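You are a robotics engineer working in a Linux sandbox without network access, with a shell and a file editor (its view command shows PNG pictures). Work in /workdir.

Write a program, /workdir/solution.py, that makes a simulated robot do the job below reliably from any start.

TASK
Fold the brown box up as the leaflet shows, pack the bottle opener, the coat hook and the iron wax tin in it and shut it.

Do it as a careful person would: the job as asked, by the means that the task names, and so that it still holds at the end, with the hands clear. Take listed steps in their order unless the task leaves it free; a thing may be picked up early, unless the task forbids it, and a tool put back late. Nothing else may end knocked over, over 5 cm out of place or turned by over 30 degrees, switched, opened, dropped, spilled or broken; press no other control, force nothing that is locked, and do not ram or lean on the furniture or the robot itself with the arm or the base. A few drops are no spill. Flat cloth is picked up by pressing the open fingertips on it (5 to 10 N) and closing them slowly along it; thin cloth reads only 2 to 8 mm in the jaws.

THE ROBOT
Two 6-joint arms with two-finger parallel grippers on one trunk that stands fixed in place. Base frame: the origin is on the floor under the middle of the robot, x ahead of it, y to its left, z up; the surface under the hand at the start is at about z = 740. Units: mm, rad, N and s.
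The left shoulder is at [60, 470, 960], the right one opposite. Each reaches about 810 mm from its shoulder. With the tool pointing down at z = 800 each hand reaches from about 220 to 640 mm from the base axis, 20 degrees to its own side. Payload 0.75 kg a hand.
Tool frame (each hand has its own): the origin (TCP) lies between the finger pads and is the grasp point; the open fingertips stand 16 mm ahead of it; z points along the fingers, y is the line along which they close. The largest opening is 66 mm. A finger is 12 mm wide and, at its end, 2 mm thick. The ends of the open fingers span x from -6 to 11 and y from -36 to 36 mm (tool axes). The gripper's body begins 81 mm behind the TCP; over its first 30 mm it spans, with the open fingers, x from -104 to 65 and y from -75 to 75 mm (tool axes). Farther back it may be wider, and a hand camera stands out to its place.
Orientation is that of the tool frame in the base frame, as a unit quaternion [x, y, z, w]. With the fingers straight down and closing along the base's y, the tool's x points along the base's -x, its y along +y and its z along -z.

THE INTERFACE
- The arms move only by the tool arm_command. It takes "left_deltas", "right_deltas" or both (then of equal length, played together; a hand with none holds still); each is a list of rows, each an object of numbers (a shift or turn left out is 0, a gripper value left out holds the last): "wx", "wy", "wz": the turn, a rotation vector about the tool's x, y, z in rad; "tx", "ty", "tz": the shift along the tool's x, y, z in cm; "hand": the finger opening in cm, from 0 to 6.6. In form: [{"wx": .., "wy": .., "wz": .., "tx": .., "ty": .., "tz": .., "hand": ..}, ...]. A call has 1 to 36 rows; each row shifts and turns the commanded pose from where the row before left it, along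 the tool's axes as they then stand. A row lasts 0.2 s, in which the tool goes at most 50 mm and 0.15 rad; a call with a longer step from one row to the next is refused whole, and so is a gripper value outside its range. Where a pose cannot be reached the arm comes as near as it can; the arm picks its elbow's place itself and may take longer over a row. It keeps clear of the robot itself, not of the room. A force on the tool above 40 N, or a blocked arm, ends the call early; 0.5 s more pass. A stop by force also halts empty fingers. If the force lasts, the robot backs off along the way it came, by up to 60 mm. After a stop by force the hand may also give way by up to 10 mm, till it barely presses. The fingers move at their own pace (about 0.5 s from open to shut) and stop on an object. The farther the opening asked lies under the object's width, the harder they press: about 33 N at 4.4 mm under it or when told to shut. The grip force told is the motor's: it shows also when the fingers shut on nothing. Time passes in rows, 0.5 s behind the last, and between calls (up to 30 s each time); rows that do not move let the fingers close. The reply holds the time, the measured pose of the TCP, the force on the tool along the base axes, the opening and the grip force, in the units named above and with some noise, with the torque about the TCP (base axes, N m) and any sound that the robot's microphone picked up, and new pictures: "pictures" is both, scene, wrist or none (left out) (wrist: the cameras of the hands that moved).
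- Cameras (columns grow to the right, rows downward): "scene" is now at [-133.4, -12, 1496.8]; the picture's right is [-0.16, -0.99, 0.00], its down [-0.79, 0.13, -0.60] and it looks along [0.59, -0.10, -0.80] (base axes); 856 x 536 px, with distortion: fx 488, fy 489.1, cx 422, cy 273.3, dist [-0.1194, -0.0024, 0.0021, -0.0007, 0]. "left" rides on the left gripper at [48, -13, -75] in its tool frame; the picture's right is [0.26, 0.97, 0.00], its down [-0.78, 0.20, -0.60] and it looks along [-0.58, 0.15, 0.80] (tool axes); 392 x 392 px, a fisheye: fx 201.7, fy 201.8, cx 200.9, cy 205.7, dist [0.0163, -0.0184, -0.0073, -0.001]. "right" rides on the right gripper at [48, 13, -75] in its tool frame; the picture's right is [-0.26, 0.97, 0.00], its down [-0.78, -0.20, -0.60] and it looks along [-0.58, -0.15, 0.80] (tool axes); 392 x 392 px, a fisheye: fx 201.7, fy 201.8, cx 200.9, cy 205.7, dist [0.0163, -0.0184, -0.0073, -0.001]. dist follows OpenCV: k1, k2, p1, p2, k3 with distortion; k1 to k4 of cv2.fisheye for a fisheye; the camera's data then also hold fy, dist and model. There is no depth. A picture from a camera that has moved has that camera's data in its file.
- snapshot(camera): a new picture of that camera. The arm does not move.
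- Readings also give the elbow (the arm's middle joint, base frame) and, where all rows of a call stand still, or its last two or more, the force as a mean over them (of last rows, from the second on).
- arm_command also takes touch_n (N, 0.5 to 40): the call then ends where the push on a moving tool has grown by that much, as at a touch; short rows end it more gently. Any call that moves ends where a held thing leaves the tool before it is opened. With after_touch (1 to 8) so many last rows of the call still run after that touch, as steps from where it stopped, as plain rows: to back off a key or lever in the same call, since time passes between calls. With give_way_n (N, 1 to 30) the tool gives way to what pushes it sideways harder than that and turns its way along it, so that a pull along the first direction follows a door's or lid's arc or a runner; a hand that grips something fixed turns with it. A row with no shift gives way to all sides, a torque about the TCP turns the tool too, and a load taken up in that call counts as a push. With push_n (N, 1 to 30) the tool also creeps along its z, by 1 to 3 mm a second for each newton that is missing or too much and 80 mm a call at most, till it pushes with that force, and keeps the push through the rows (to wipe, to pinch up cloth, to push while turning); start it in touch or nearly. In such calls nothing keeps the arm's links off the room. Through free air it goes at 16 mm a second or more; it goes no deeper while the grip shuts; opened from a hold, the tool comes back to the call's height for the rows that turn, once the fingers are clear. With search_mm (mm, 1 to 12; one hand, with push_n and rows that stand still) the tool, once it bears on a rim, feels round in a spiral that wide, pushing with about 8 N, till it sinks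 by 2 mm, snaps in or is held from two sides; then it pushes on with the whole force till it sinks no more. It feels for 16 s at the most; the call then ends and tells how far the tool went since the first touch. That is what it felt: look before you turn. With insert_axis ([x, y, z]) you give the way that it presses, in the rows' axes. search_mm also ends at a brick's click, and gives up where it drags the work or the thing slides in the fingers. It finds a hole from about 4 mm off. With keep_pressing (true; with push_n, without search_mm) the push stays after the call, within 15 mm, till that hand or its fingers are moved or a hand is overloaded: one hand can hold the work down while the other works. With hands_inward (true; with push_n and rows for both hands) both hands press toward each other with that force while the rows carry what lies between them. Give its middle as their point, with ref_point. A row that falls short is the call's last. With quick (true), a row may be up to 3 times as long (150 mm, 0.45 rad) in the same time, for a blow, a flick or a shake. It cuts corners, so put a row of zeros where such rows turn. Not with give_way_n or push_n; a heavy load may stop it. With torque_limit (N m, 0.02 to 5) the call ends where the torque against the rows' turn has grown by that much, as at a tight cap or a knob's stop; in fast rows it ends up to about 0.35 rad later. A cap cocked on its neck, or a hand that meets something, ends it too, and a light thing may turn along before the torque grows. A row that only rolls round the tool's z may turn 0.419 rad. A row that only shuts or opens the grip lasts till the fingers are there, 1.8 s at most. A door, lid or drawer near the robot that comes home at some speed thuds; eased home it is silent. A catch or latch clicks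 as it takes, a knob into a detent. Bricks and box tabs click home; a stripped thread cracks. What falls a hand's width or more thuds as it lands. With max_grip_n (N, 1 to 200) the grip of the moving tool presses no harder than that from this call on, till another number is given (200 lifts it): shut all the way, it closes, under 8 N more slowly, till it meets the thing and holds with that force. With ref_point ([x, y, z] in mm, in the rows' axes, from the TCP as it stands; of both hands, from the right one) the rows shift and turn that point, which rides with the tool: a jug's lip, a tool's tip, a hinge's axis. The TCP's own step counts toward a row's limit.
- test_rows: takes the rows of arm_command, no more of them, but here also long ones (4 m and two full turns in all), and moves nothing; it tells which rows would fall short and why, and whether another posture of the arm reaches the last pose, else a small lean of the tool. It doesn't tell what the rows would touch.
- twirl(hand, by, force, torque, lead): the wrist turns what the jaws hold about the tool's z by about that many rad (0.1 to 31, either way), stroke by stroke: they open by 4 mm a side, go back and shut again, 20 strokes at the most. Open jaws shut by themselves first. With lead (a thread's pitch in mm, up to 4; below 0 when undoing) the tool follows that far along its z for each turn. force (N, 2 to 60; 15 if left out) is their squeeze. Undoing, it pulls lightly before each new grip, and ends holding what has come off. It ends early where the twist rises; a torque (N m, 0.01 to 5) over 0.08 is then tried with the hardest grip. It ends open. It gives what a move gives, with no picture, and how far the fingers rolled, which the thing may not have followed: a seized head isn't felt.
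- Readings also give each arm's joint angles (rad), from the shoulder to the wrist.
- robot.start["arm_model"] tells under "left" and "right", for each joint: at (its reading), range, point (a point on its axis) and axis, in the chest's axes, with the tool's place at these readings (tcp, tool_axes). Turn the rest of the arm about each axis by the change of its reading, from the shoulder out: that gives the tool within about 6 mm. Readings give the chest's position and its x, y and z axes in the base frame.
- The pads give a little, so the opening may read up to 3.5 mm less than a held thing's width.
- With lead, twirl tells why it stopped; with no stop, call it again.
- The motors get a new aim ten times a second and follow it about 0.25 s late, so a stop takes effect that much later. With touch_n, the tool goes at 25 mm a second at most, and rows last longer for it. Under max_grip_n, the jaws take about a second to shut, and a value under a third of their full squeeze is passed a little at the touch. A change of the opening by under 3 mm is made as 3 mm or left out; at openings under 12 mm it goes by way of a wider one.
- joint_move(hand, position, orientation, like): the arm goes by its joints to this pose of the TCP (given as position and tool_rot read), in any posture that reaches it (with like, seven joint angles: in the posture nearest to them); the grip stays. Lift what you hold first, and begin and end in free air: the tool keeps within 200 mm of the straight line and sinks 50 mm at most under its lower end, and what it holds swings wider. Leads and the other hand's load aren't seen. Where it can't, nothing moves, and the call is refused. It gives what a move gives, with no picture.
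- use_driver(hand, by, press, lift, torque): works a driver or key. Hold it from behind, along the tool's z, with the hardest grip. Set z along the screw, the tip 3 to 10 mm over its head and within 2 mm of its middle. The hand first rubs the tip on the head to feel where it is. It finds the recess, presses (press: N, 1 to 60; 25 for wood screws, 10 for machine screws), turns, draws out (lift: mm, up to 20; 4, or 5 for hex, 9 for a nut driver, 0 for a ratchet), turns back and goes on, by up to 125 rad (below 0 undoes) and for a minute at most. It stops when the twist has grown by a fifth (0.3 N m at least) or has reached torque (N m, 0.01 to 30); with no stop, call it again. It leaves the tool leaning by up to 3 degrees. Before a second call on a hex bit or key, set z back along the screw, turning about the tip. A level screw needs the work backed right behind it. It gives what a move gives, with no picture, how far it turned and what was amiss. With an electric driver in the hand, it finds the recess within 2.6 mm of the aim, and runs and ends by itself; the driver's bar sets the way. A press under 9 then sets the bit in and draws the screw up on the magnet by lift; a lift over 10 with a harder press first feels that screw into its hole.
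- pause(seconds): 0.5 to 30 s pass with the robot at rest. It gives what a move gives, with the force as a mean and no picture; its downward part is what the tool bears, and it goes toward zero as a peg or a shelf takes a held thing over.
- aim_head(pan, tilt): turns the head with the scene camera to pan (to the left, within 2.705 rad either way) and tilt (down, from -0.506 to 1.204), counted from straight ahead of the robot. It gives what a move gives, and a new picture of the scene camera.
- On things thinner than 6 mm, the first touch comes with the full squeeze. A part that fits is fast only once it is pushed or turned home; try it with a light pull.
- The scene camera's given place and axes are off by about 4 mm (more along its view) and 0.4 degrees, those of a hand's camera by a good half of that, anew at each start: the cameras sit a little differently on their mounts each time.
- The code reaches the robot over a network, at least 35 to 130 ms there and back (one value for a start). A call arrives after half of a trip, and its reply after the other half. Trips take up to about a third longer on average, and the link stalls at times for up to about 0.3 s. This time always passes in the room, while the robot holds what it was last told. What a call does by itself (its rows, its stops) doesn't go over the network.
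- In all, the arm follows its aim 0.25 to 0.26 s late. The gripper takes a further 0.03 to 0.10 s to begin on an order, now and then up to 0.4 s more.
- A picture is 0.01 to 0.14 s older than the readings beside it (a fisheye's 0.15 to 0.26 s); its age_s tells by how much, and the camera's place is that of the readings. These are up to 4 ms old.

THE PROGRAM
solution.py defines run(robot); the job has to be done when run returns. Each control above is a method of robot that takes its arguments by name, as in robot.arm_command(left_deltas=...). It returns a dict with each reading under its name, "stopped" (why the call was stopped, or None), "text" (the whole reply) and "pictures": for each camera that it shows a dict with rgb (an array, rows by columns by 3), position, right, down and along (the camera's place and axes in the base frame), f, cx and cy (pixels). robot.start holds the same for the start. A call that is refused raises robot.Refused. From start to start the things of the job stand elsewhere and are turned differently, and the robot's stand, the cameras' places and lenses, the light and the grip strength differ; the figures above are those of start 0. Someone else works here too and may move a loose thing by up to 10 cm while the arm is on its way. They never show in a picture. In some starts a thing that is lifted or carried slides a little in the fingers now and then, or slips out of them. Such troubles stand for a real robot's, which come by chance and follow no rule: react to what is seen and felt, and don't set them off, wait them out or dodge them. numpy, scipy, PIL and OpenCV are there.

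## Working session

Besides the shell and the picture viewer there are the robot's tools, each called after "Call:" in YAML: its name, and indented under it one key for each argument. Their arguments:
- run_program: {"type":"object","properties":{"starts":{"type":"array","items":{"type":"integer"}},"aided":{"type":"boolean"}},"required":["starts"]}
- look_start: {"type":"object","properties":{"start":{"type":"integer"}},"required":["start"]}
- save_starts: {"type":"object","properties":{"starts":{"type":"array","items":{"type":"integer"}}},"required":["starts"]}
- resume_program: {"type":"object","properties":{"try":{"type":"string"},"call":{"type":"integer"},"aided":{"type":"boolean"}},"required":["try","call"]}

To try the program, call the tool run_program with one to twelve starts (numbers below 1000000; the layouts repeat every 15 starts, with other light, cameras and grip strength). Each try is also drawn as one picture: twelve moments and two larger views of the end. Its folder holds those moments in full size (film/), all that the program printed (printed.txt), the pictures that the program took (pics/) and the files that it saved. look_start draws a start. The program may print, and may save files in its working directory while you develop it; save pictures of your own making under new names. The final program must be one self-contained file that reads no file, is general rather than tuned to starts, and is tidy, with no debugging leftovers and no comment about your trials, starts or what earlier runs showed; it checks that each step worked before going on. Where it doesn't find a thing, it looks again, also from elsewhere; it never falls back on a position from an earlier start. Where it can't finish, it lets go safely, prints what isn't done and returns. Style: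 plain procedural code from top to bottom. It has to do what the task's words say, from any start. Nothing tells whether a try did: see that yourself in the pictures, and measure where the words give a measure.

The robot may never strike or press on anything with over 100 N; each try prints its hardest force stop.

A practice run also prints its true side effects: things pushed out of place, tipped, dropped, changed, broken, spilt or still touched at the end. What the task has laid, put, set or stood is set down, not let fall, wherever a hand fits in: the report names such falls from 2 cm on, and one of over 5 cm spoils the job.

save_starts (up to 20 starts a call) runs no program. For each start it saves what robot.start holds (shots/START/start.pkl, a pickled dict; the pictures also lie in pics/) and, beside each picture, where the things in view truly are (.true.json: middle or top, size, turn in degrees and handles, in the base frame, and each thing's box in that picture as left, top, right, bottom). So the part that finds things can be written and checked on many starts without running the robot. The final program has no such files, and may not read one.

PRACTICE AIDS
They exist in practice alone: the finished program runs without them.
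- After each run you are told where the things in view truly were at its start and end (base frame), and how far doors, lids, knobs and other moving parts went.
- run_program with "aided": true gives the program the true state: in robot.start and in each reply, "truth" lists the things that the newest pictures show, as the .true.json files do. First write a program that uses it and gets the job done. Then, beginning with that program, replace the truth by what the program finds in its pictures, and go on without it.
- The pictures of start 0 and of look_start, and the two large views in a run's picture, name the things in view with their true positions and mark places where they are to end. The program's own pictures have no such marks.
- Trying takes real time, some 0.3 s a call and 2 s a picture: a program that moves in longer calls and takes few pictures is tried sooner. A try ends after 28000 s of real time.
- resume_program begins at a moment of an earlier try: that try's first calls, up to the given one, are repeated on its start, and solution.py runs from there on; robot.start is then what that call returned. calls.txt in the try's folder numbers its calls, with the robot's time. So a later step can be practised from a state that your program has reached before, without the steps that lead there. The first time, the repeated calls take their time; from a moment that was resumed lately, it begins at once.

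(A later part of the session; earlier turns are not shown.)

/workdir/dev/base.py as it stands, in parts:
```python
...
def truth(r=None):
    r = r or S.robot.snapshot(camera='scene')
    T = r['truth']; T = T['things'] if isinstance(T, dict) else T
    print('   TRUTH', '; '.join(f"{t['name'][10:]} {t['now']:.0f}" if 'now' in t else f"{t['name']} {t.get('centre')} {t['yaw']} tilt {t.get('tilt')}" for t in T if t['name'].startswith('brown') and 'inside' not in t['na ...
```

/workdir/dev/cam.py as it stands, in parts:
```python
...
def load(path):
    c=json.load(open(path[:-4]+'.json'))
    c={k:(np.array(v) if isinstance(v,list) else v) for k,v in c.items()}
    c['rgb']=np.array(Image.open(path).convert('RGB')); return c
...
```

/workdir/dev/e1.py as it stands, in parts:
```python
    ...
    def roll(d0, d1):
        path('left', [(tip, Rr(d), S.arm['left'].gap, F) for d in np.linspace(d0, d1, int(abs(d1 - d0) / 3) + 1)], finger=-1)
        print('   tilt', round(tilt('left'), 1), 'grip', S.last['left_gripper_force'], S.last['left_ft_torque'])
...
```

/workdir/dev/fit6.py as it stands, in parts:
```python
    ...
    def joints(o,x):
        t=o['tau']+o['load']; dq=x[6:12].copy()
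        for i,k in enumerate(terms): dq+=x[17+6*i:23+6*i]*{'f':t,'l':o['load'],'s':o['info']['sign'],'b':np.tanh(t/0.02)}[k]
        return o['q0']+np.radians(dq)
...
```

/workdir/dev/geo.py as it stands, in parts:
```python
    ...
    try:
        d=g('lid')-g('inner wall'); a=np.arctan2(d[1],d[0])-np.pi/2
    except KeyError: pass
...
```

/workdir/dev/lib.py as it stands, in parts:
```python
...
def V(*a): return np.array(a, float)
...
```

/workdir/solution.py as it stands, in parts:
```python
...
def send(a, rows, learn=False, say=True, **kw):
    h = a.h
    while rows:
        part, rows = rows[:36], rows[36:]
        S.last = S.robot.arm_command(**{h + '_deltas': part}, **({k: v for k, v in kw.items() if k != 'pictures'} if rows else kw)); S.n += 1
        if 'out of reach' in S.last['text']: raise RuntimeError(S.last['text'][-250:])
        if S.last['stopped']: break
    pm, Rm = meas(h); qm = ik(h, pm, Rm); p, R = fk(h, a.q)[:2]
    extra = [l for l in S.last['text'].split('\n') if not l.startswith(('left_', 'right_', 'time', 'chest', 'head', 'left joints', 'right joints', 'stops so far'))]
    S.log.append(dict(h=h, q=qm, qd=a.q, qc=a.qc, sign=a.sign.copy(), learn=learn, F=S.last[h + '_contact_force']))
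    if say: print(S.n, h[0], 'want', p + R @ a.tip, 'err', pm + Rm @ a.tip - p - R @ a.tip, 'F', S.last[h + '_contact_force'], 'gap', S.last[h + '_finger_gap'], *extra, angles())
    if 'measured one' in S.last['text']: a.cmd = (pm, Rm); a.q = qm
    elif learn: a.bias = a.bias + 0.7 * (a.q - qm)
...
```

```bash
mkdir -p /workdir/src && cd /workdir/src && cat > a_head.py <<'EOF'
"""Fold the brown mailer box as its leaflet shows, pack the three things in it and shut it.

Lengths are in mm and angles in degrees, but joint angles in rad. The box's frame has its origin on the
table under the middle of the floor; u runs along the front wall, away from the robot, and v toward the lid.
"""
from types import SimpleNamespace

import cv2
import numpy as np
from scipy.ndimage import map_coordinates
from scipy.spatial.transform import Rotation

TABLE = 740.0
CARD = 3.0
DOWN = np.diag([-1.0, 1.0, -1.0])

job = SimpleNamespace()
box = SimpleNamespace()
left = SimpleNamespace(name="left", side=1)
right = SimpleNamespace(name="right", side=-1)


class Trouble(Exception):
    """A step did not work."""


# ---------------------------------------------------------------- geometry

def vec(*numbers):
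    return np.array(numbers, float)


def spin(axis, rad):
    c, s = np.cos(rad), np.sin(rad)
    i, j = (axis + 1) % 3, (axis + 2) % 3
    turn = np.eye(3)
    turn[i, i] = turn[j, j] = c
    turn[j, i], turn[i, j] = s, -s
    return turn


def about_x(degrees):
    return spin(0, np.radians(degrees))


def about_y(degrees):
    return spin(1, np.radians(degrees))


def about_z(degrees):
    return spin(2, np.radians(degrees))


def turned(degrees):
    """The rotation with this rotation vector."""
    return cv2.Rodrigues(np.radians(np.asarray(degrees, float)))[0]


def turn_between(axes, other):
    """The rotation vector (rad) from one orientation to another, in the first one's axes."""
    return Rotation.from_matrix(axes.T @ other).as_rotvec()


def blend(axes, other, part):
    return axes @ cv2.Rodrigues(part * turn_between(axes, other))[0]


def leaning(turn, to_x=0.0, to_y=0.0):
    """Fingers down and turned about the vertical, then the hand's top leant toward y and toward x."""
    return about_y(to_x) @ about_x(-to_y) @ about_z(turn) @ DOWN

EOF
cat > b_arm.py <<'EOF'

# ---------------------------------------------------------------- the arms

ELBOW = vec(59.55, 0, 300)
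UPPER_ARM, FOREARM, WRIST = np.linalg.norm(ELBOW), 300.0, 200.0
KINK = np.arctan2(ELBOW[0], ELBOW[2])
TOOL_AXES = np.array([[0.0, 0, 1], [0, 1, 0], [-1, 0, 0]])
REACH = 597.0
STIFFNESS = vec(60, 265, 227, 15, 40, 10) * 1000     # N mm / rad
PLAY = vec(4.8, 13, 8, 3, 2.5, 5) / 1000             # how far a moving joint trails its command
SAG = vec(0, -21, -10, 0, 0, 0) / 1000
OPEN = 66.0
# An arm's errors: six joint zeros, the shoulder's place and lean, its camera's place and turn.
ERROR_SPREAD = vec(1, 0.8, 0.8, 3, 3, 3, 4, 4, 3, 0.3, 0.3, 1.5, 1.5, 1.5, 0.25, 0.25, 0.25)


def shoulder(arm):
    return vec(60, 470 * arm.side, 960)


def chain(q):
    """From the shoulder: the tool's place and axes, and a point and the axis of each joint."""
    waist = spin(2, q[0])
    upper = waist @ spin(1, q[1])
    fore = upper @ spin(1, q[2] - np.pi / 2)
    rolled = fore @ spin(0, q[3])
    hand = rolled @ spin(1, q[4]) @ spin(0, q[5])
    elbow = upper @ ELBOW
    wrist = elbow + FOREARM * fore[:, 0]
    points = np.array([np.zeros(3), np.zeros(3), elbow, wrist, wrist, wrist])
    axes = np.array([waist[:, 2], waist[:, 1], waist[:, 1], fore[:, 0], rolled[:, 1], hand[:, 0]])
    return wrist + WRIST * hand[:, 0], hand @ TOOL_AXES, points, axes


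def unchain(place, axes):
    """The joint angles for a tool's pose given from the shoulder."""
    wrist = place - WRIST * axes[:, 2]
    span = min(np.linalg.norm(wrist), UPPER_ARM + FOREARM - 0.01)
    waist = np.arctan2(wrist[1], wrist[0])
    elbow = KINK + np.arccos((span ** 2 - UPPER_ARM ** 2 - FOREARM ** 2) / (2 * UPPER_ARM * FOREARM))
    lift = (np.arctan2(np.hypot(wrist[0], wrist[1]), wrist[2]) - KINK
            - np.arccos((span ** 2 + UPPER_ARM ** 2 - FOREARM ** 2) / (2 * UPPER_ARM * span)))
    m = (spin(2, waist) @ spin(1, lift + elbow - np.pi / 2)).T @ axes @ TOOL_AXES.T
    return vec(waist, lift, elbow, np.arctan2(m[1, 0], -m[2, 0]), np.arccos(np.clip(m[0, 0], -1, 1)),
               np.arctan2(m[0, 1], m[0, 2]))


def told_pose(arm, q):
    """The tool's pose as the robot reckons it."""
    place, axes = chain(q)[:2]
    return place + shoulder(arm), axes


def true_pose(arm, q):
    place, axes = chain(q + np.radians(arm.error[:6]))[:2]
    lean = turned([*arm.error[9:11], 0])
    return shoulder(arm) + arm.error[6:9] + lean @ place, lean @ axes


def joints_for(arm, place, axes):
    """The joint readings at which the tool truly has this pose, or None if the arm cannot take it."""
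    lean = turned([*arm.error[9:11], 0])
    place, axes = lean.T @ (place - shoulder(arm) - arm.error[6:9]), lean.T @ axes
    q = unchain(place, axes) - np.radians(arm.error[:6])
    if np.linalg.norm(place - WRIST * axes[:, 2]) > REACH or abs(q[3]) > 2.2 or not 0.12 < q[4] < 2.15 or abs(q[5]) > 2.98:
        return None
    return q


def read_joints(arm):
    axes = Rotation.from_quat(job.reply[arm.name + "_tool_rot"]).as_matrix()
    return unchain(job.reply[arm.name + "_position"] - shoulder(arm), axes)


def read_gap(arm):
    return job.reply[arm.name + "_finger_gap"]


def fingertip(finger, gap):
    """In the tool's frame, the inner edge of a finger's end (finger -1 or 1) or the point between them (0)."""
    return vec(2.5, finger * gap / 2, 16)


def read_tip(arm, finger):
    place, axes = true_pose(arm, read_joints(arm))
    return place + axes @ fingertip(finger, read_gap(arm))


def tip_drop(axes):
    """How far the lowest corner of a leaning finger's end lies under its middle."""
    return 5.5 * abs(axes[2, 0]) + 2 * abs(axes[2, 1])


def home(arm):
    """Take the arm to its resting pose, from which its commanded pose is known."""
    place = vec(330, 400 * arm.side, 1000)
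    job.reply = job.robot.joint_move(hand=arm.name, position=place.tolist(), orientation=[0, 1, 0, 0])
    arm.command = place, DOWN
    arm.q = unchain(place - shoulder(arm), DOWN)
    arm.way, arm.sag, arm.play, arm.push = np.zeros(6), SAG.copy(), PLAY.copy(), np.zeros(3)
    arm.gap = read_gap(arm)


def rows_to(arm, q, push):
    """Rows that bring the soft joints to q while the fingertips press with the force `push`."""
    arm.way = np.clip(arm.way + (q - arm.q) / 0.002, -1, 1)
    arm.q, arm.push = q, push
    place, axes, points, joint_axes = chain(q)
    torque = np.cross(joint_axes, place + 16 * axes[:, 2] - points) @ push
    begin, end = arm.command, told_pose(arm, q + arm.sag + arm.play * arm.way + torque / STIFFNESS)
    count = 1 + int(max(np.linalg.norm(end[0] - begin[0]) / 49, np.linalg.norm(turn_between(begin[1], end[1])) / 0.147))
    rows = []
    for part in np.arange(1, count + 1) / count:
        place, axes = begin[0] + part * (end[0] - begin[0]), blend(begin[1], end[1], part)
        step = *turn_between(arm.command[1], axes), *(arm.command[1].T @ (place - arm.command[0]) / 10)
        rows.append(dict(zip(("wx", "wy", "wz", "tx", "ty", "tz"), map(float, step))))
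        arm.command = place, axes
    return rows


def send(arm, rows, **options):
    """Play the rows; False if the robot stopped them early."""
    for first in range(0, len(rows), 36):
        job.reply = job.robot.arm_command(**{arm.name + "_deltas": rows[first:first + 36]}, **options)
        if job.reply["stopped"] or "measured one" in job.reply["text"] or "out of reach" in job.reply["text"]:
            arm.q = read_joints(arm)
            arm.command, arm.push = told_pose(arm, arm.q), np.zeros(3)
            return False
    return True


def settle(arm, within=1.0, tries=3):
    """In free air: learn the joints' sag and play from what is left to go, and make up for it."""
    for attempt in range(tries + 1):
        goal, q = arm.q, read_joints(arm)
        if np.linalg.norm(true_pose(arm, q)[0] - true_pose(arm, goal)[0]) > 15:
            return
        arm.sag += 0.55 * (goal - q)
        arm.play = np.clip(arm.play + 0.25 * (goal - q) * arm.way, 0.4 * PLAY, 1.6 * PLAY)
        if attempt == tries or np.linalg.norm(true_pose(arm, q)[0] - true_pose(arm, goal)[0]) < within:
            return
        arm.q = np.where(np.abs(goal - q) > 0.001, q, goal)
        send(arm, rows_to(arm, goal, arm.push))


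def move(arm, *stops, finger=0, pace=10.0, **options):
    """Lead a fingertip in straight lines, `pace` mm to the row, through stops that give any of
    its place `at`, the tool's `axes`, the `gap` and the force `push`. False if stopped early."""
    place, axes = true_pose(arm, arm.q)
    now = dict(at=place + axes @ fingertip(finger, arm.gap), axes=axes, gap=arm.gap, push=arm.push)
    poses = []
    for stop in stops:
        goal = {**now, **stop}
        count = 1 + int(max(np.linalg.norm(goal["at"] - now["at"]) / pace, abs(goal["gap"] - now["gap"]) / max(pace, 3.01),
                            np.linalg.norm(turn_between(now["axes"], goal["axes"])) / min(0.125, 0.014 * pace)))
        for part in np.arange(1, count + 1) / count:
            at, gap, push = (now[key] + part * (goal[key] - now[key]) for key in ("at", "gap", "push"))
            axes = blend(now["axes"], goal["axes"], part)
            q = joints_for(arm, at - axes @ fingertip(finger, gap), axes)
            if q is None:
                raise Trouble(f"the {arm.name} hand cannot reach {at.round()}")
            poses.append((q, push, gap))
        now = goal
    rows, sent_gap = [], arm.gap
    for index, (q, push, gap) in enumerate(poses):
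        rows += rows_to(arm, q, push)
        if gap != sent_gap and (abs(gap - now["gap"]) >= 3 and abs(gap - sent_gap) >= 3 or gap == now["gap"]):
            rows[-1]["hand"], sent_gap = float(gap) / 10, gap
    arm.gap = now["gap"]
    return send(arm, rows, **options)


def swing(arm, at, axes, gap=None, finger=0):
    """Go through free air by the joints."""
    gap = arm.gap if gap is None else gap
    begin, end = arm.q, joints_for(arm, at - axes @ fingertip(finger, gap), axes)
    if end is None:
        raise Trouble(f"the {arm.name} hand cannot reach {at.round()}")
    poses = [chain(begin + part * (end - begin))[:2] for part in np.linspace(0, 1, 11)]
    count = 1 + int(10 * max(max(np.linalg.norm(b[0] - a[0]) / 42, np.linalg.norm(turn_between(a[1], b[1])) / 0.135)
                             for a, b in zip(poses, poses[1:])))
    rows = []
    for part in [*np.arange(1, count) / count, 1 - 0.3 / count, 1]:
        rows += rows_to(arm, begin + part * (end - begin), np.zeros(3))
    if gap != arm.gap:
        rows[0]["hand"], arm.gap = float(gap) / 10, gap
    if not send(arm, rows):
        raise Trouble(f"the {arm.name} arm was stopped on its way")
    settle(arm, tries=0)


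def park(arm):
    swing(arm, vec(330, 400 * arm.side, 984), DOWN, OPEN)

EOF
cat > c_box.py <<'EOF'

# ---------------------------------------------------------------- the box

HALF_LENGTH, HALF_WIDTH, WALL = 91.5, 76.6, 49.0
EAR_CREASE, WING_CREASE = 73.3, 87.0
LID_CREASE, FLAP_CREASE, TOP_CREASE, INNER_CREASE = 125.5, 268.5, -125.6, -132.4
SIDE_END, INNER_END, WING_END, FLAP_END = 140.0, -177.7, 126.8, 307.7


def make_panels():
    """For each panel: its parent, a point on its crease and the way across it, and its outline on the flat blank."""
    def both_halves(points):
        return points + [(-u, v) for u, v in points[::-1]]

    panels = {
        "floor": (None, None, None, both_halves([(HALF_LENGTH, -HALF_WIDTH), (HALF_LENGTH, HALF_WIDTH)])),
        "front": ("floor", (0, -HALF_WIDTH), (0, -1), both_halves([(HALF_LENGTH, TOP_CREASE), (HALF_LENGTH, -HALF_WIDTH)])),
        "top": ("front", (0, TOP_CREASE), (0, -1), both_halves([(88, INNER_CREASE), (88, TOP_CREASE)])),
        "inner": ("top", (0, INNER_CREASE), (0, -1),
                  both_halves([(31.5, INNER_END), (33, -180.5), (67, -180.5), (68.5, INNER_END), (86, INNER_END), (88, INNER_CREASE)])),
        "back": ("floor", (0, HALF_WIDTH), (0, 1), both_halves([(HALF_LENGTH, HALF_WIDTH), (HALF_LENGTH, LID_CREASE)])),
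        "lid": ("back", (0, LID_CREASE), (0, 1), both_halves([(WING_CREASE, LID_CREASE), (WING_CREASE, FLAP_CREASE)])),
        "flap": ("lid", (0, FLAP_CREASE), (0, 1), both_halves([(81, FLAP_CREASE), (70, FLAP_END)])),
    }
    for name, s in (("near", -1), ("far", 1)):
        side = [(HALF_LENGTH, -EAR_CREASE), (SIDE_END, -EAR_CREASE), (SIDE_END, EAR_CREASE), (HALF_LENGTH, EAR_CREASE)]
        ear = [(94.7, EAR_CREASE), (137.8, EAR_CREASE), (137.8, 110.5), (127.3, 130.3), (94.7, 130.3)]
        wing = [(WING_CREASE, 130), (105, 141.7), (118, 158.5), (WING_END, 177), (WING_END, 246.7), (WING_CREASE, 260)]
        panels[name] = "floor", (s * HALF_LENGTH, 0), (s, 0), [(s * u, v) for u, v in side]
        panels[name + " wing"] = "lid", (s * WING_CREASE, 0), (s, 0), [(s * u, v) for u, v in wing]
        for end, t in (("front", -1), ("back", 1)):
            panels[f"{name} {end} ear"] = name, (0, t * EAR_CREASE), (0, t), [(s * u, t * v) for u, v in ear]
    return panels


def make_rims():
    """Points along the panels' outlines: the panel's number, the point, the way along, and whether it is a corner."""
    rows = []
    for number, (*_, outline) in enumerate(PANELS.values()):
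        corners = np.array(outline, float)
        for a, b in zip(corners, np.roll(corners, -1, 0)):
            length = np.linalg.norm(b - a)
            for s in [0, *np.linspace(3, length - 3, max(0, int(length / 4) - 1))]:
                rows.append((number, *(a + (b - a) * s / length), *((b - a) / length), s == 0))
    rows = np.array(rows)
    return rows[:, 0].astype(int), rows[:, 1:3], rows[:, 3:5], rows[:, 5] > 0


PANELS = make_panels()
NUMBER = {name: number for number, name in enumerate(PANELS)}
RIM_PANEL, RIM_POINT, RIM_WAY, RIM_CORNER = make_rims()


def panel_frames(folds):
    """Axes and origins that take the flat blank's points to where its panels stand."""
    axes, origins = [about_z(box.pose[2])], [vec(box.pose[0], box.pose[1], TABLE)]
    for (parent, crease, across, _), fold in zip(list(PANELS.values())[1:], folds[1:]):
        pivot, turn = vec(*crease, CARD / 2), turned(fold * vec(across[1], -across[0], 0))
        origins.append(origins[NUMBER[parent]] + axes[NUMBER[parent]] @ (pivot - turn @ pivot))
        axes.append(axes[NUMBER[parent]] @ turn)
    return np.array(axes), np.array(origins)


def rim_points():
    """The outlines' points on the card's outer and inner face, and their ways, in the base frame."""
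    axes, origins = panel_frames(box.folds)
    axes = axes[RIM_PANEL]
    outer = origins[RIM_PANEL] + np.einsum("nij,nj->ni", axes[:, :, :2], RIM_POINT)
    return np.stack([outer, outer + CARD * axes[:, :, 2]]), np.einsum("nij,nj->ni", axes[:, :, :2], RIM_WAY)


def on_box(u, v, z):
    return vec(box.pose[0], box.pose[1], TABLE) + about_z(box.pose[2]) @ vec(u, v, z)


def box_axes(turn, to_u=0.0, to_v=0.0):
    return about_z(box.pose[2]) @ leaning(turn, to_u, to_v)

EOF
cat > d_see.py <<'EOF'

# ---------------------------------------------------------------- seeing

SCENE_SPREAD = vec(5, 5, 8, 0.5, 0.5, 0.5)


def make_view(picture, arm=None):
    """A picture with its camera, and maps of where it shows card and where the blue table."""
    smooth = cv2.GaussianBlur(picture["rgb"].astype(np.float32), (0, 0), 0.6)
    tone = (smooth[..., 0] - smooth[..., 2]) / (smooth[..., 0] + smooth[..., 2] + 20)
    bright = smooth.mean(2)
    return SimpleNamespace(
        arm=arm, q=read_joints(arm) if arm else None, rgb=smooth, tone=tone, bright=bright, card=(tone > 0.06) & (bright > 50),
        table=tone < -0.06 + 0.085 * np.clip((bright - 70) / 70, 0, 1),
        place=np.array(picture["position"], float), axes=np.array([picture[k] for k in ("right", "down", "along")], float).T,
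        focal=vec(picture["f"], picture["fy"]), middle=vec(picture["cx"], picture["cy"]), lens=picture["dist"])


def look(*arms):
    """Views from the head and from these hands, once they are at rest."""
    job.reply = job.robot.pause(seconds=0.5)
    return [make_view(job.robot.snapshot(camera=name)["pictures"][name], arm)
            for name, arm in [("scene", None)] + [(arm.name, arm) for arm in arms]]


def camera(view):
    """Where the view's camera truly was."""
    place, axes, error = view.place, view.axes, job.scene_error
    if view.arm:
        (told_place, told_axes), (tool_place, tool_axes) = told_pose(view.arm, view.q), true_pose(view.arm, view.q)
        turn = tool_axes @ told_axes.T
        place, axes, error = tool_place + turn @ (place - told_place), turn @ axes, view.arm.error[11:]
    return place + axes @ error[:3], axes @ turned(error[3:])


def project(view, points):
    place, axes = camera(view)
    local, k = (points - place) @ axes, view.lens
    if view.arm:
        radius = np.linalg.norm(local[..., :2], axis=-1, keepdims=True) + 1e-9
        angle = np.minimum(np.arctan2(radius, local[..., 2:]), 1.3)
        flat = local[..., :2] / radius * angle * np.polyval([k[3], k[2], k[1], k[0], 1], angle ** 2)
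    else:
        x, y = local[..., 0] / local[..., 2], local[..., 1] / local[..., 2]
        r2 = np.minimum(x * x + y * y, 2.0)
        gain = np.polyval([k[4], k[1], k[0], 1], r2)
        flat = np.stack([x * gain + 2 * k[2] * x * y + k[3] * (r2 + 2 * x * x),
                         y * gain + 2 * k[3] * x * y + k[2] * (r2 + 2 * y * y)], -1)
    return flat * view.focal + view.middle


def sample(image, pixels, order=0):
    return map_coordinates(image.astype(np.float32, copy=False), [pixels[..., 1], pixels[..., 0]], order=order)


def silhouette(view, pixels):
    """The part of the picture that the box should cover, from its outlines' pixels."""
    mask = np.zeros(view.tone.shape, np.uint8)
    for number in range(len(PANELS)):
        outer, inner = np.round(16 * pixels[:, RIM_PANEL == number]).astype(np.int32)
        for face in (outer, inner, (outer + inner) // 2):
            cv2.fillPoly(mask, [face], 1, shift=4)
    return mask


def match_rims(view, reach):
    """Where the box's silhouette meets the table, within `reach` pixels of where it should:
    the outline's points (face and number), the pixels found and the ways out of the box."""
    points, ways = rim_points()
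    pixels = project(view, points)
    along = project(view, points[0] + ways) - pixels[0]
    out = along[:, ::-1] * vec(1, -1) / (np.linalg.norm(along, axis=1, keepdims=True) + 1e-9)
    mask, middle = silhouette(view, pixels), pixels.mean(0)
    clear = 2.5 + np.abs(((pixels[1] - middle) * out).sum(1, keepdims=True))
    ahead, behind = sample(mask, middle + clear * out), sample(mask, middle - clear * out)
    number = np.nonzero((ahead != behind) & ~RIM_CORNER & (np.linalg.norm(along, axis=1) > 0.15))[0]
    out = (out * (behind - ahead)[:, None])[number]
    face = (((pixels[1] - pixels[0])[number] * out).sum(1) > 0).astype(int)
    steps = np.arange(-reach - 3, reach + 3.1, 0.5)
    line = pixels[face, number][:, None] + steps[:, None] * out[:, None]
    tone = sample(view.tone, line, 1)
    fall, steps = tone[:, 4:-6] - tone[:, 6:-4], steps[5:-5]
    edge = (tone[:, :-10] > 0.05) & (tone[:, :-10] - tone[:, 10:] > 0.09) & (sample(view.table, line[:, 10:]) > 0)
    best = np.argmax(edge * fall * (1 - 0.5 * np.abs(steps) / (reach + 1)), 1)
    rows = np.nonzero((best > 0) & (best < len(steps) - 1))[0]
    before, peak, after = (fall[rows, best[rows] + k] for k in (-1, 0, 1))
    shift = steps[best[rows]] + 0.5 * np.clip(0.5 * (before - after) / np.minimum(before - 2 * peak + after, -1e-6), -1, 1)
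    return (face[rows], number[rows]), pixels[face, number][rows] + shift[:, None] * out[rows], out[rows]


def fit(views, unknowns, reaches):
    """Adjust the unknowns, each (array, index, spread), till the box's silhouette fits the views.
    Gives the number of outline points that then fit."""
    spread = vec(*(unknown[2] for unknown in unknowns))
    change = np.zeros(len(unknowns))

    def misses():
        points = rim_points()[0]
        return np.concatenate([((project(view, points[which]) - found) * out).sum(1)
                               for view, (which, found, out) in zip(views, matches)])

    for reach in reaches:
        matches = [match_rims(view, reach) for view in views]
        miss, slopes = misses(), []
        for array, index, _ in unknowns:
            array[index] += 0.01
            slopes.append((misses() - miss) / 0.01)
            array[index] -= 0.01
        slopes, step, scale = np.array(slopes), np.zeros(len(unknowns)), 0.2 + 0.15 * reach
        for _ in range(4):
            weighted = slopes / (scale ** 2 + (miss + step @ slopes) ** 2) / 3
            step = -np.linalg.solve(weighted @ slopes.T + np.diag(spread ** -2), weighted @ miss + change / spread ** 2)
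        change += step
        for (array, index, _), by in zip(unknowns, step):
            array[index] += by
    return int((np.abs(misses()) < 0.8).sum())


def unknown(array, spreads):
    return [(array, index, spread) for index, spread in enumerate(spreads)]


def from_above(view, image, step, height=TABLE):
    """The picture laid on a level plane, with rows along x and columns along y, and each cell's place."""
    x, y = np.meshgrid(np.arange(60, 820, step), np.arange(-560, 700, step), indexing="ij")
    places = np.stack([x, y, np.full(x.shape, height)], -1)
    return sample(image, project(view, places), 1), places


def find_blank(view):
    """Lay the flat blank's shape on the scene picture, and give the share of it that shows card."""
    step, size = 4.0, 81
    likeness, places = from_above(view, view.card.astype(np.float32) - view.table, step, TABLE + CARD)
    likeness = cv2.copyMakeBorder(likeness, size, size, size, size, cv2.BORDER_CONSTANT)
    best = -np.inf
    for turn in range(-90, 91, 3):
        shape = np.zeros((2 * size + 1, 2 * size + 1), np.uint8)
        for *_, outline in PANELS.values():
            corners = np.array(outline) @ about_z(turn)[:2, :2].T / step + size
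            cv2.fillPoly(shape, [np.round(corners[:, ::-1]).astype(np.int32)], 1)
        margin = cv2.dilate(shape, np.ones((9, 9), np.uint8)) - shape
        score = cv2.matchTemplate(likeness, shape.astype(np.float32) - margin, cv2.TM_CCORR) / (shape.sum() + margin.sum())
        cell = np.unravel_index(score.argmax(), score.shape)
        if score[cell] > best:
            best, box.pose = score[cell], vec(*places[cell][:2], turn)
    fit([view], unknown(box.pose, (10, 10, 5)), (8, 5, 4))
    return best

EOF
cat > ../dev/t.py <<'EOF'
import pickle,time,json,sys
exec(''.join(open(f'/workdir/src/{n}.py').read() for n in ('a_head','b_arm','c_box','d_see')))
np.set_printoptions(precision=1,suppress=True,linewidth=200)
def setup():
    box.folds=np.zeros(len(PANELS)); job.scene_error=np.zeros(6); left.error=np.zeros(17); right.error=np.zeros(17)
for k in range(15):
    setup(); st=pickle.load(open(f'/workdir/shots/{k}/start.pkl','rb')); t=time.time()
    v=make_view(st['pictures']['scene']); s=find_blank(v)
    T=json.load(open(f'/workdir/shots/{k}/pics/000_scene.true.json')); T=T['things'] if isinstance(T,dict) else T
    print(k,round(s,2),box.pose,[(t['centre'][:2],t['yaw']) for t in T if t['name']=='brown box'],end=' | ')
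print(time.time()-t)
for k in (0,3,8):
    D=pickle.load(open(f'/workdir/runs/018_start{k}/cal.pkl','rb')); setup(); sv=make_view(D[0][1]); find_blank(sv); V=[sv]
    for arm in (left,right):
        t=time.time()
        for h,c,i in [d for d in D if d[0]==arm.name][0:14:2]:
            job.reply={h+'_position':i['p'],h+'_tool_rot':i['quat']}; V.append(make_view(c,arm))
        n=fit([sv]+V[-7:],unknown(arm.error,ERROR_SPREAD)+(unknown(box.pose,(10,10,3))+unknown(job.scene_error,SCENE_SPREAD) if arm is left else []),(30,30,22,15,10,6,4,3,2))
        print(k,arm.name,n,box.pose,job.scene_error,arm.error,round(time.time()-t,1))
EOF
python3 ../dev/t.py
```

```text
Traceback (most recent call last):
  File "/workdir/src/../dev/t.py", line 8, in <module>
    v=make_view(st['pictures']['scene']); s=find_blank(v)
                                            ~~~~~~~~~~^^^
  File "<string>", line 489, in find_blank
  File "<string>", line 446, in fit
  File "<string>", line 416, in match_rims
  File "<string>", line 405, in silhouette
cv2.error: OpenCV(4.12.0) /io/opencv/modules/imgproc/src/drawing.cpp:2426: error: (-215:Assertion failed) p.checkVector(2, CV_32S) > 0 in function 'fillPoly'
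```

```bash
cd /workdir/src && sed -i 's/cv2.fillPoly(mask, \[face\], 1, shift=4)/cv2.fillPoly(mask, [face.copy()], 1, shift=4)/; s/\[np.round(corners\[:, ::-1\]).astype(np.int32)\]/[np.round(corners[:, ::-1]).astype(np.int32, order="C")]/' d_see.py && python3 ../dev/t.py
```

```text
0 0.95 [423.5   8.4  -0.4] [([433.0, 10.0], -1.0)] | 1 0.89 [432.9  98.4  30.4] [([424.0, 103.0], 31.0)] | 2 0.92 [450.   77.3 -20.4] [([448.0, 73.0], -21.0)] | 3 0.93 [414.7  88.8  -2.1] [([419.0, 82.0], -3.0)] | 4 0.95 [449.2  75.9  15.3] [([441.0, 74.0], 15.0)] | 5 0.93 [367.4  16.  -18.7] [([367.0, 11.0], -18.0)] | 6 0.92 [407.7  65.6   5. ] [([399.0, 69.0], 5.0)] | 7 0.81 [323.4 107.    1.3] [([323.0, 109.0], 2.0)] | 8 0.93 [442.7 162.    0.1] [([441.0, 164.0], 0.0)] | 9 0.94 [423.   58.9   6.8] [([410.0, 57.0], 7.0)] | 10 0.88 [405.9  96.9  34.3] [([406.0, 96.0], 34.0)] | 11 0.94 [426.7  98.  -15.3] [([424.0, 92.0], -15.0)] | 12 0.94 [438.3  57.1   4.2] [([431.0, 54.0], 4.0)] | 13 0.94 [424.4  84.6   9.9] [([413.0, 79.0], 10.0)] | 14 0.95 [425.5 167.3   5.2] [([431.0, 166.0], 5.0)] | 0.09374380111694336
0 left 1356 [434.8   8.3  -0.3] [-4.2  3.5  9.4  0.8  0.1 -0.1] [-0.3  1.   0.6  1.5 -2.3 -0.6 -1.9 -2.7  2.9 -0.3 -0.7  0.7  2.5 -0.7 -0.  -0.  -0. ] 0.5
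0 right 1502 [434.8   8.3  -0.3] [-4.2  3.5  9.4  0.8  0.1 -0.1] [ 0.7  0.  -0.3 -1.2  1.1 -0.1  7.2  0.5  0.8 -0.2  0.1  1.2  1.5  0.2 -0.2 -0.1 -0.1] 0.4
3 left 1090 [423.1  86.   -1.9] [-5.6  1.   6.2  0.4  0.2 -0.1] [-0.6  0.8 -0.3  3.9 -0.4  1.8 -3.4 -2.6 -0.8  0.3 -0.5 -1.3  2.8 -2.2 -0.2 -0.1 -0. ] 0.5
3 right 1620 [423.1  86.   -1.9] [-5.6  1.   6.2  0.4  0.2 -0.1] [ 1.2  0.8 -0.1 -1.5 -0.1  0.  12.2  3.   0.9  0.3 -0.1 -1.4  1.1 -1.7 -0.8  0.2  0.2] 0.4
8 left 1211 [443.4 159.7   0.2] [-4.9  1.4 11.1  0.1  0.2 -0.2] [ 0.2  0.6 -0.9 -0.6 -0.1  3.2 -1.3 -2.6 -2.  -0.2  0.1  1.2  5.4 -4.   0.   0.1  0. ] 0.5
8 right 1387 [443.4 159.7   0.2] [-4.9  1.4 11.1  0.1  0.2 -0.2] [ 0.5  0.5  0.5 -2.8  1.9  2.   9.4  3.4  2.7  0.4  0.1 -0.6 -0.4  2.2 -0.4 -0.1 -0.1] 0.4
```

```bash
cd /workdir/src && python3 - <<'EOF'
s=open('d_see.py').read()
s=s.replace('''def fit(views, unknowns, reaches):
    """Adjust the unknowns, each (array, index, spread), till the box's silhouette fits the views.
    Gives the number of outline points that then fit."""''','''def fit(views, unknowns, reaches, touches=()):
    """Adjust the unknowns, each (array, index, spread), till the box's silhouette fits the views and the
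    touches, each (arm, joints, finger, gap), lie on the card. Gives the number of outline points that fit."""''')
s=s.replace('''        return np.concatenate([((project(view, points[which]) - found) * out).sum(1)
                               for view, (which, found, out) in zip(views, matches)])
''','''        return np.concatenate([[tip_height(*touch) - CARD for touch in touches]] +
                              [((project(view, points[which]) - found) * out).sum(1)
                               for view, (which, found, out) in zip(views, matches)])
''')
s=s.replace('''            weighted = slopes / (scale ** 2 + (miss + step @ slopes) ** 2) / 3
''','''            weight = 1 / (scale ** 2 + (miss + step @ slopes) ** 2) / 6
            weight[:len(touches)] = 8
            weighted = slopes * weight
''')
open('d_see.py','w').write(s)
s=open('b_arm.py').read()
s=s.replace('''def home(arm):''','''def tip_height(arm, q, finger, gap):
    place, axes = true_pose(arm, q)
    return (place + axes @ fingertip(finger, gap))[2] - tip_drop(axes) - TABLE


def home(arm):''')
s=s.replace('''def park(arm):''','''def least_lean(arm, poses, least=0):
    """The least lean toward the arm's own side at which it reaches all of poses(lean), each (fingertips' place, axes)."""
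    for lean in range(least, 42, 2):
        if all(joints_for(arm, at - axes @ fingertip(0, 0) + vec(3, -5 * arm.side, 0), axes) is not None
               for at, axes in poses(lean * arm.side)):
            return lean * arm.side
    raise Trouble(f"the box is out of the {arm.name} hand's reach")


def rise(arm, by, **stop):
    place, axes = true_pose(arm, arm.q)
    move(arm, dict(at=place + axes @ fingertip(0, 0) - by * axes[:, 2], push=np.zeros(3), **stop), pace=30)


def park(arm):''')
open('b_arm.py','w').write(s)
EOF
cat > e_prep.py <<'EOF'

# ---------------------------------------------------------------- getting ready

# Poses over the blank for the left hand (mirrored for the right): x, y, height, turn, lean toward x and y.
SURVEY = [(340, 160, 120, 80, 0, 8), (400, 110, 100, 20, -18, 20), (330, 40, 80, -40, 15, 10), (400, 200, 90, -90, 12, -10),
          (390, 60, 120, -140, -15, 26), (350, 130, 70, -190, 0, 0), (420, 150, 60, -100, -25, 6)]


def press(newtons):
    return vec(0, 0, -newtons)


def touch_card(arm, at, axes, finger):
    """Feel for the card with one fingertip."""
    swing(arm, at + vec(0, 0, 40), axes, OPEN, finger)
    move(arm, dict(at=at + vec(0, 0, 12)), finger=finger)
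    settle(arm)
    for height in range(8, -14, -2):
        move(arm, dict(at=at + vec(0, 0, height)), finger=finger, pace=1.5)
        if read_tip(arm, finger)[2] - at[2] - height > 3:
            touch = arm, read_joints(arm), finger, read_gap(arm)
            rise(arm, 50)
            return touch
    raise Trouble(f"the {arm.name} hand does not feel the blank")


def survey(arm):
    """Learn where the hand truly is, from its camera's views of the flat blank and a touch."""
    views = look()
    for x, y, height, turn, to_x, to_y in SURVEY:
        at = vec(x, y if arm is left else 90 - 0.7 * y, TABLE + height)
        pose = lambda lean: [(at, leaning(turn * arm.side, to_x, lean))]
        swing(arm, *pose(least_lean(arm, pose, to_y))[0], OPEN)
        job.reply = job.robot.pause(seconds=0.5)
        views.append(make_view(job.robot.snapshot(camera=arm.name)["pictures"][arm.name], arm))
    rise(arm, 40)
    unknowns = unknown(arm.error, ERROR_SPREAD)
    if arm is left:
        unknowns += unknown(box.pose, (10, 10, 3)) + unknown(job.scene_error, SCENE_SPREAD)
    before = [array[index] for array, index, _ in unknowns]
    fit(views, unknowns, (30, 30, 22, 15, 10, 6, 4, 3, 2))
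    at = on_box(-50, 50 * arm.side, CARD)
    pose = lambda lean: [(at, box_axes(-90 * arm.side, 8, lean))]
    touch = touch_card(arm, *pose(least_lean(arm, pose))[0], arm.side)
    dev("touch", tip_height(*touch), arm.error, box.pose)
    count = fit(views, unknowns, (4, 3, 2, 2), [touch])
    dev("touch", tip_height(*touch), arm.error, box.pose, count)
    keep("survey_" + arm.name, (views, touch))
    park(arm)


def relocate(*arms, folds=(), reaches=(14, 9, 6, 4, 3, 2)):
    """Measure anew where the box stands and how far the named creases are folded."""
    views = look(*arms)
    count = fit(views, unknown(box.pose, (10, 10, 5)) + [(box.folds, NUMBER[name], 8) for name in folds], reaches)
    dev("seen", count, box.pose, {name: round(box.folds[NUMBER[name]], 1) for name in folds})
    keep("seen", (views, box.pose, box.folds))
    return views


def slide_box(arm, goals, u=0.0, v=0.0):
    """Press both fingertips on the floor and slide the box through these poses."""
    poses = [box.pose.copy(), *goals]

    def stops(lean):
        return [(vec(x, y, TABLE) + about_z(turn) @ vec(u, v, CARD), about_z(turn) @ leaning(-90 * arm.side, 0, lean)) for x, y, turn in poses]

    way = stops(least_lean(arm, stops))
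    up = vec(0, 0, tip_drop(way[0][1]))
    swing(arm, way[0][0] + vec(0, 0, 80), way[0][1], OPEN)
    move(arm, dict(at=way[0][0] + vec(0, 0, 12)), pace=20)
    settle(arm, 2)
    move(arm, dict(at=way[0][0] + up), dict(push=press(8)), pace=4)
    move(arm, *(dict(at=at + up, axes=axes) for at, axes in way[1:]), pace=6)
    move(arm, dict(push=press(0)))
    rise(arm, 80)
    box.pose = goals[-1].copy()

EOF
cat > f_fold.py <<'EOF'

# ---------------------------------------------------------------- folding

def squeeze(arm, gap, force):
    """Close or open the fingers with the hand at rest."""
    send(arm, [dict(hand=gap / 10), {}], max_grip_n=force)


def fold_side(name, s):
    arm, inner, v = left, -s, 20.0
    at = on_box(s * (HALF_LENGTH - 10), v, CARD)

    def rolled(roll, lean):
        return box_axes(-90, -s * roll, lean)

    lean = least_lean(arm, lambda lean: [(at + rolled(roll, lean) @ vec(0, s * 33, 0), rolled(roll, lean)) for roll in (-3, 45)])
    at[2] += 5.5 * np.sin(np.radians(abs(lean)))
    swing(arm, at + vec(0, 0, 80), rolled(-2.5, lean), OPEN, inner)
    move(arm, dict(at=at + vec(0, 0, 8)), finger=inner, pace=20)
    settle(arm)
    move(arm, dict(at=at), dict(push=press(12)), finger=inner, pace=3)
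    for stroke, last in enumerate((44, 24, 24)):
        for roll in [-2.5, *np.linspace(0, last, 5)[1:], last, last, last, last]:
            move(arm, dict(at=at, axes=rolled(roll, lean)), finger=inner, pace=5)
            squeeze(arm, max(read_gap(arm) - 12, 0), 10)
            arm.gap = read_gap(arm)
            if arm.gap < 8 or (roll == last and job.reply["left_gripper_force"] > 6):
                break
        move(arm, dict(gap=arm.gap + 8), dict(gap=OPEN if arm.gap > 8 else 30), finger=inner, pace=5)
        if arm.gap < OPEN:
            break
    move(arm, dict(axes=rolled(0, lean), gap=40), dict(push=press(0)), finger=inner, pace=5)
    rise(arm, 80)
    box.folds[NUMBER[name]] = 88

EOF
cat > ../dev/harness.py <<'EOF'

# ---------------------------------------------------------------- DEV
import pickle, copy, traceback
np.set_printoptions(precision=1, suppress=True, linewidth=220)
SHORT = {'left side': 'near', 'right side': 'far', 'left front ear': 'nfe', 'left back ear': 'nbe', 'right front ear': 'ffe', 'right back ear': 'fbe',
         'front wall': 'front', 'wall top': 'top', 'inner wall': 'inner', 'back wall': 'back', 'lid': 'lid', 'left lid wing': 'nw', 'right lid wing': 'fw', 'lid flap': 'flap'}
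class Proxy:
    def __init__(s, robot, n): s.r = robot; s.n = n; s.start = robot.start; s.Refused = robot.Refused; s.truth = {}; s.shown = {}; s.loud = True
    def __getattr__(s, name):
        def call(**kw):
            r = getattr(s.r, name)(**kw); s.n += 1
            T = r.get('truth', []); T = T['things'] if isinstance(T, dict) else T
            for t in T: s.truth[t['name']] = t
            if name == 'arm_command' and 'truth' in r or name == 'arm_command' and DEV.always:
                arm = left if 'left_deltas' in kw else right; old = job.reply; job.reply = r
                a, b = true_pose(arm, arm.q), true_pose(arm, read_joints(arm)); job.reply = old
                tip = lambda P: P[0] + P[1] @ fingertip(0, 0)
                B = about_z(box.pose[2]).T if hasattr(box, 'pose') else np.eye(3); o = on_box(0, 0, 0) if hasattr(box, 'pose') else 0
                extra = [l for l in r['text'].split('\n') if not l.startswith(('left_', 'right_', 'time', 'chest', 'head', 'left joints', 'right joints', 'stops so far'))]
                f = lambda x: ' '.join('%.0f' % y for y in x); g = lambda x: ' '.join('%.1f' % y for y in x)
                print(f"  {s.n} {arm.name[0]} [{f(B @ (tip(a) - o))}] e[{g(B @ (tip(b) - tip(a)))}] F[{f(r[arm.name + '_contact_force'])}] g{r[arm.name + '_finger_gap']:.1f}/{r[arm.name + '_gripper_force']:.0f}", s.changes(), *extra)
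            return r
        return call
    def changes(s, every=False):
        out = []
        for n, t in sorted(s.truth.items()):
            if n == 'brown box': k, v, x = 'box', np.array([*t['centre'], t['yaw'], t['tilt']]), f"{t['centre'][0]:.0f},{t['centre'][1]:.0f},{t['centre'][2] - 741:.0f}/{t['yaw']:.0f}/{t['tilt']}"
            elif n[10:] in SHORT: k, v, x = SHORT[n[10:]], np.array([t['now']]), '%.1f' % t['now']
            else: continue
            if np.abs(v - s.shown.get(k, 0)).max() > 0.7 or every and np.abs(v).max() > 0.7: out.append(f'{k}={x}'); s.shown[k] = v
        return ' '.join(out)
DEV = SimpleNamespace(always=True, kept=[])
def dev(*a): print(f'#{job.robot.n}', *a, '|', job.robot.changes(True))
def keep(name, data):
    def slim(x):
        if isinstance(x, SimpleNamespace) and hasattr(x, 'tone'):
            return SimpleNamespace(**{k: (v.astype(np.uint8) if k == 'rgb' else v.name if k == 'arm' and v else v) for k, v in vars(x).items() if k not in ('tone', 'bright', 'card', 'table')})
        if isinstance(x, (list, tuple)): return [slim(y) for y in x]
        return x
    pickle.dump(dict(data=slim(data), left=left.error, right=right.error, scene=job.scene_error, truth=job.robot.truth), open(f'{job.robot.n:04d}_{name}.pkl', 'wb'))
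def mark(name):
    pickle.dump((job.robot.n, vars(left), vars(right), vars(box), {k: v for k, v in vars(job).items() if k not in ('robot',)}, job.robot.truth), open(f'mark_{name}.pkl', 'wb'))
    print(f'MARK {name} call={job.robot.n}', job.robot.changes(True))
def resume(robot, path):
    n, l, r, b, j, t = pickle.load(open(path, 'rb'))
    vars(left).update(l); vars(right).update(r); vars(box).update(b); vars(job).update(j); job.robot = Proxy(robot, n); job.robot.truth = t
def begin(robot):
    job.robot, job.reply, job.scene_error, box.folds = Proxy(robot, 0), robot.start, np.zeros(6), np.zeros(len(PANELS))
    for arm in (left, right):
        arm.error = np.zeros(len(ERROR_SPREAD))
def snap(*names):
    for n in names: job.robot.snapshot(camera=n)
EOF
cat > ../dev/x.py <<'EOF'
def run(robot):
    begin(robot)
    home(left); home(right)
    job.reply = job.robot.aim_head(pan=0.05, tilt=0.98)
    dev('blank', find_blank(look()[0]), box.pose)
    survey(left); relocate(); survey(right); relocate()
    mark('surveyed')
    x, y, t = box.pose
    slide_box(left, [vec(x - 5, y + 30, t), vec(380, 110, 0)])
    park(left); relocate()
    mark('placed')
    fold_side('far', 1); relocate(left, folds=['far'])
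    mark('far')
    fold_side('near', -1); relocate(left, folds=['far', 'near'])
    mark('near')
EOF
cat > ../dev/mk.sh <<'EOF'
cd /workdir && cat src/[a-y]_*.py dev/harness.py ${1:-dev/x.py} > solution.py && python3 -m py_compile solution.py
EOF
sh ../dev/mk.sh
```

```text
(no output)
```

Call:
run_program:
  starts: [0]
  aided: true

```text
start 0: the program ran to its end; ended at 262 s after 160 calls; force stops 0; side effects: none; picture: runs/020_start0/film.png
truly, at the start (base frame, mm): brown box middle [433.0, 10.0, 741.0], turned -1.0 degrees; bottle opener middle [263.0, -197.0, 748.0], turned 95.0 degrees; brown box inside top [433.0, 11.0, 743.0], turned -1.0 degrees; coat hook middle [492.0, -203.0, 749.0], turned 150.0 degrees; iron wax tin middle [345.0, -226.0, 749.0], turned 75.0 degrees; brown box left side middle [317.0, 11.0, 741.0], turned to 0.0 degrees (shut 90.0, open 0.0); brown box left front ear middle [316.0, -92.0, 741.0], turned to -0.0 degrees (shut 90.0, open 0.0); brown box left back ear middle [318.0, 111.0, 741.0], turned to 0.0 degrees (shut 90.0, open 0.0); brown box front wall middle [432.0, -92.0, 741.0], turned to -0.0 degrees (shut 90.0, open 0.0); brown box back wall middle [434.0, 111.0, 741.0], turned to -0.0 degrees (shut 90.0, open 0.0); brown box wall top middle [431.0, -120.0, 741.0], turned to -0.0 degrees (shut 90.0, open 0.0); brown box inner wall middle [431.0, -147.0, 741.0], turned to -0.0 degrees (shut 90.0, open 0.0); brown box right side middle [549.0, 8.0, 741.0], turned to 0.0 degrees (shut 90.0, open 0.0); brown box left lid wing middle [329.0, 211.0, 741.0], turned to 0.0 degrees (shut 90.0, open 0.0); brown box right front ear middle [548.0, -94.0, 741.0], turned to -0.0 degrees (shut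 90.0, open 0.0); brown box lid middle [435.0, 207.0, 741.0], turned to 0.0 degrees (shut 90.0, open 0.0)
truly, at the end (base frame, mm): brown box middle [390.0, 99.0, 742.0], turned -1.0 degrees; bottle opener middle [263.0, -197.0, 748.0], turned 95.0 degrees; brown box inside top [390.0, 100.0, 743.0], turned -1.0 degrees; coat hook middle [492.0, -203.0, 749.0], turned 150.0 degrees; iron wax tin middle [345.0, -226.0, 749.0], turned 75.0 degrees; brown box left side middle [275.0, 101.0, 748.0], turned to 15.4 degrees (shut 90.0, open 0.0); brown box left back ear middle [277.0, 202.0, 748.0], turned to 0.1 degrees (shut 90.0, open 0.0); brown box left front ear middle [273.0, -1.0, 748.0], turned to -0.0 degrees (shut 90.0, open 0.0); brown box back wall middle [392.0, 200.0, 742.0], turned to -0.0 degrees (shut 90.0, open 0.0); brown box front wall middle [388.0, -3.0, 742.0], turned to 0.1 degrees (shut 90.0, open 0.0); brown box wall top middle [388.0, -30.0, 742.0], turned to -0.1 degrees (shut 90.0, open 0.0); brown box left lid wing middle [289.0, 301.0, 742.0], turned to 0.1 degrees (shut 90.0, open 0.0); brown box inner wall middle [387.0, -58.0, 742.0], turned to -0.0 degrees (shut 90.0, open 0.0); brown box lid middle [394.0, 296.0, 741.0], turned to 0.0 degrees (shut 90.0, open 0.0); brown box right side middle [506.0, 96.0, 744.0], turned to 6.8 degrees (shut 90.0, open 0.0); brown box right back ear middle [508.0, 197.0, 744.0], turned to 0.1 degrees (shut 90.0, open 0.0)
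truly, parts that move: brown box left side turns from 90 (shut) to 0 (open) degrees: 0 at the start, 0 to 44.6 on the way, 15.4 at the end; brown box left front ear turns from 90 (shut) to 0 (open) degrees: -0 at the start, -0 to -0 on the way, -0 at the end; brown box left back ear turns from 90 (shut) to 0 (open) degrees: 0 at the start, 0 to 0.2 on the way, 0.1 at the end; brown box front wall turns from 90 (shut) to 0 (open) degrees: -0 at the start, -0 to 0.7 on the way, 0.1 at the end; brown box back wall turns from 90 (shut) to 0 (open) degrees: -0 at the start, -0 to 0.2 on the way, -0 at the end; brown box wall top turns from 90 (shut) to 0 (open) degrees: -0 at the start, -0.1 to -0 on the way, -0.1 at the end; brown box inner wall turns from 90 (shut) to 0 (open) degrees: -0 at the start, -0 to -0 on the way, -0 at the end; brown box right side turns from 90 (shut) to 0 (open) degrees: 0 at the start, 0 to 25.5 on the way, 6.8 at the end
127 l [-107 20 13] e[0.0 -0.3 -0.5] F[-9 6 16] g54.3/9 box=376,100,0/0/0 near=27.6
  128 l [-107 20 13] e[0.8 -0.4 -0.7] F[-7 3 14] g54.3/9 box=377,99,0/0/0
  129 l [-104 20 18] e[0.4 -0.8 -0.9] F[-8 4 18] g52.4/8 near=38.8
  130 l [-104 20 18] e[0.5 -0.9 -2.3] F[-5 0 15] g45.9/10 box=382,99,0/0/0 near=34.1
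  131 l [-98 20 19] e[-2.5 -1.1 -0.1] F[-11 5 24] g45.9/9 near=44.5
  132 l [-98 20 19] e[-2.3 -1.1 -0.1] F[-12 6 23] g45.9/9 box=382,98,0/0/0
  133 l [-105 20 26] e[1.7 -1.3 -1.4] F[-1 -4 14] g63.6/0 box=386,98,0/0/0 near=18.9
  134 l [-114 20 2] e[1.4 -0.9 -0.3] F[4 -6 3] g65.8/1 box=386,99,0/0/0
  135 l [-114 20 2] e[2.0 0.4 0.0] F[2 -4 4] g53.2/1 box=379,99,0/-1/0
  136 l [-108 20 6] e[-3.9 0.4 -0.6] F[-7 6 14] g52.1/0 
  137 l [-108 20 6] e[-0.9 -0.4 -0.7] F[-5 4 12] g46.5/9 box=380,98,0/-1/0
  138 l [-104 20 8] e[-3.0 -0.4 -0.5] F[-8 5 14] g46.5/8 box=381,97,0/-2/0 near=24.1
  139 l [-104 20 8] e[-2.0 -0.8 -0.4] F[-6 3 13] g46.5/8 box=382,97,0/-2/0
  140 l [-104 20 10] e[-2.0 -1.1 -0.4] F[-7 5 16] g46.2/8 near=29.8
  141 l [-104 20 10] e[-1.1 -1.5 -0.4] F[-7 4 15] g46.2/8 box=383,96,0/-2/0
  142 l [-103 20 12] e[-1.1 -1.3 -0.5] F[-8 4 18] g45.9/9 near=35.4
  143 l [-103 20 12] e[-1.0 -1.3 -0.5] F[-8 4 16] g45.9/9 
  144 l [-112 20 16] e[3.8 -1.6 -1.0] F[2 -4 7] g65.0/0 box=387,96,0/-2/0 near=19.6
  145 l [-114 20 2] e[2.6 -0.6 -0.4] F[4 -6 4] g66.1/0 box=386,97,0/-2/0 near=18.9
  146 l [-114 20 2] e[2.3 0.6 -0.4] F[4 -4 5] g55.7/1 box=381,98,0/-2/0
  147 l [-109 20 6] e[-2.4 0.7 -0.4] F[-6 6 12] g54.6/0 box=380,98,0/-2/0
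  148 l [-109 20 6] e[1.4 0.2 -0.6] F[-4 3 12] g46.8/9 
  149 l [-104 20 8] e[-2.4 0.1 -0.5] F[-8 6 16] g46.5/8 box=381,97,0/-2/0 near=24.8
  150 l [-104 20 8] e[-1.7 -0.6 -0.2] F[-7 4 14] g46.5/8 box=382,97,0/-2/0
  151 l [-104 20 10] e[-1.5 -0.6 -0.5] F[-8 5 14] g46.2/8 box=382,96,0/-2/0 near=30.1
  152 l [-104 20 10] e[-0.3 -0.9 -0.3] F[-8 5 15] g46.2/9 box=383,96,0/-3/0
  153 l [-103 20 12] e[-0.5 -0.9 -0.4] F[-10 5 17] g46.2/9 box=383,95,0/-3/0 near=35.8
  154 l [-103 20 12] e[-0.4 -0.9 -0.4] F[-8 5 18] g46.2/9 
  155 l [-112 20 16] e[4.0 -1.3 -0.9] F[2 -4 8] g65.0/0 box=388,95,0/-2/0 near=19.5
  156 l [-102 20 3] e[-0.0 -2.0 1.6] F[2 -4 -0] g40.6/2 box=390,98,0/-1/0 near=14.9
  157 l [-102 20 83] e[0.0 -1.9 1.0] F[-0 1 -3] g39.8/0 box=390,99,1/-1/0
#160 seen 241 [392.6  97.2  -0.8] {'far': np.float64(77.3), 'near': np.float64(89.6)} | box=390,99,1/-1/0 near=15.4 far=6.8
MARK near call=160 box=390,99,1/-1/0 near=15.4 far=6.8
```

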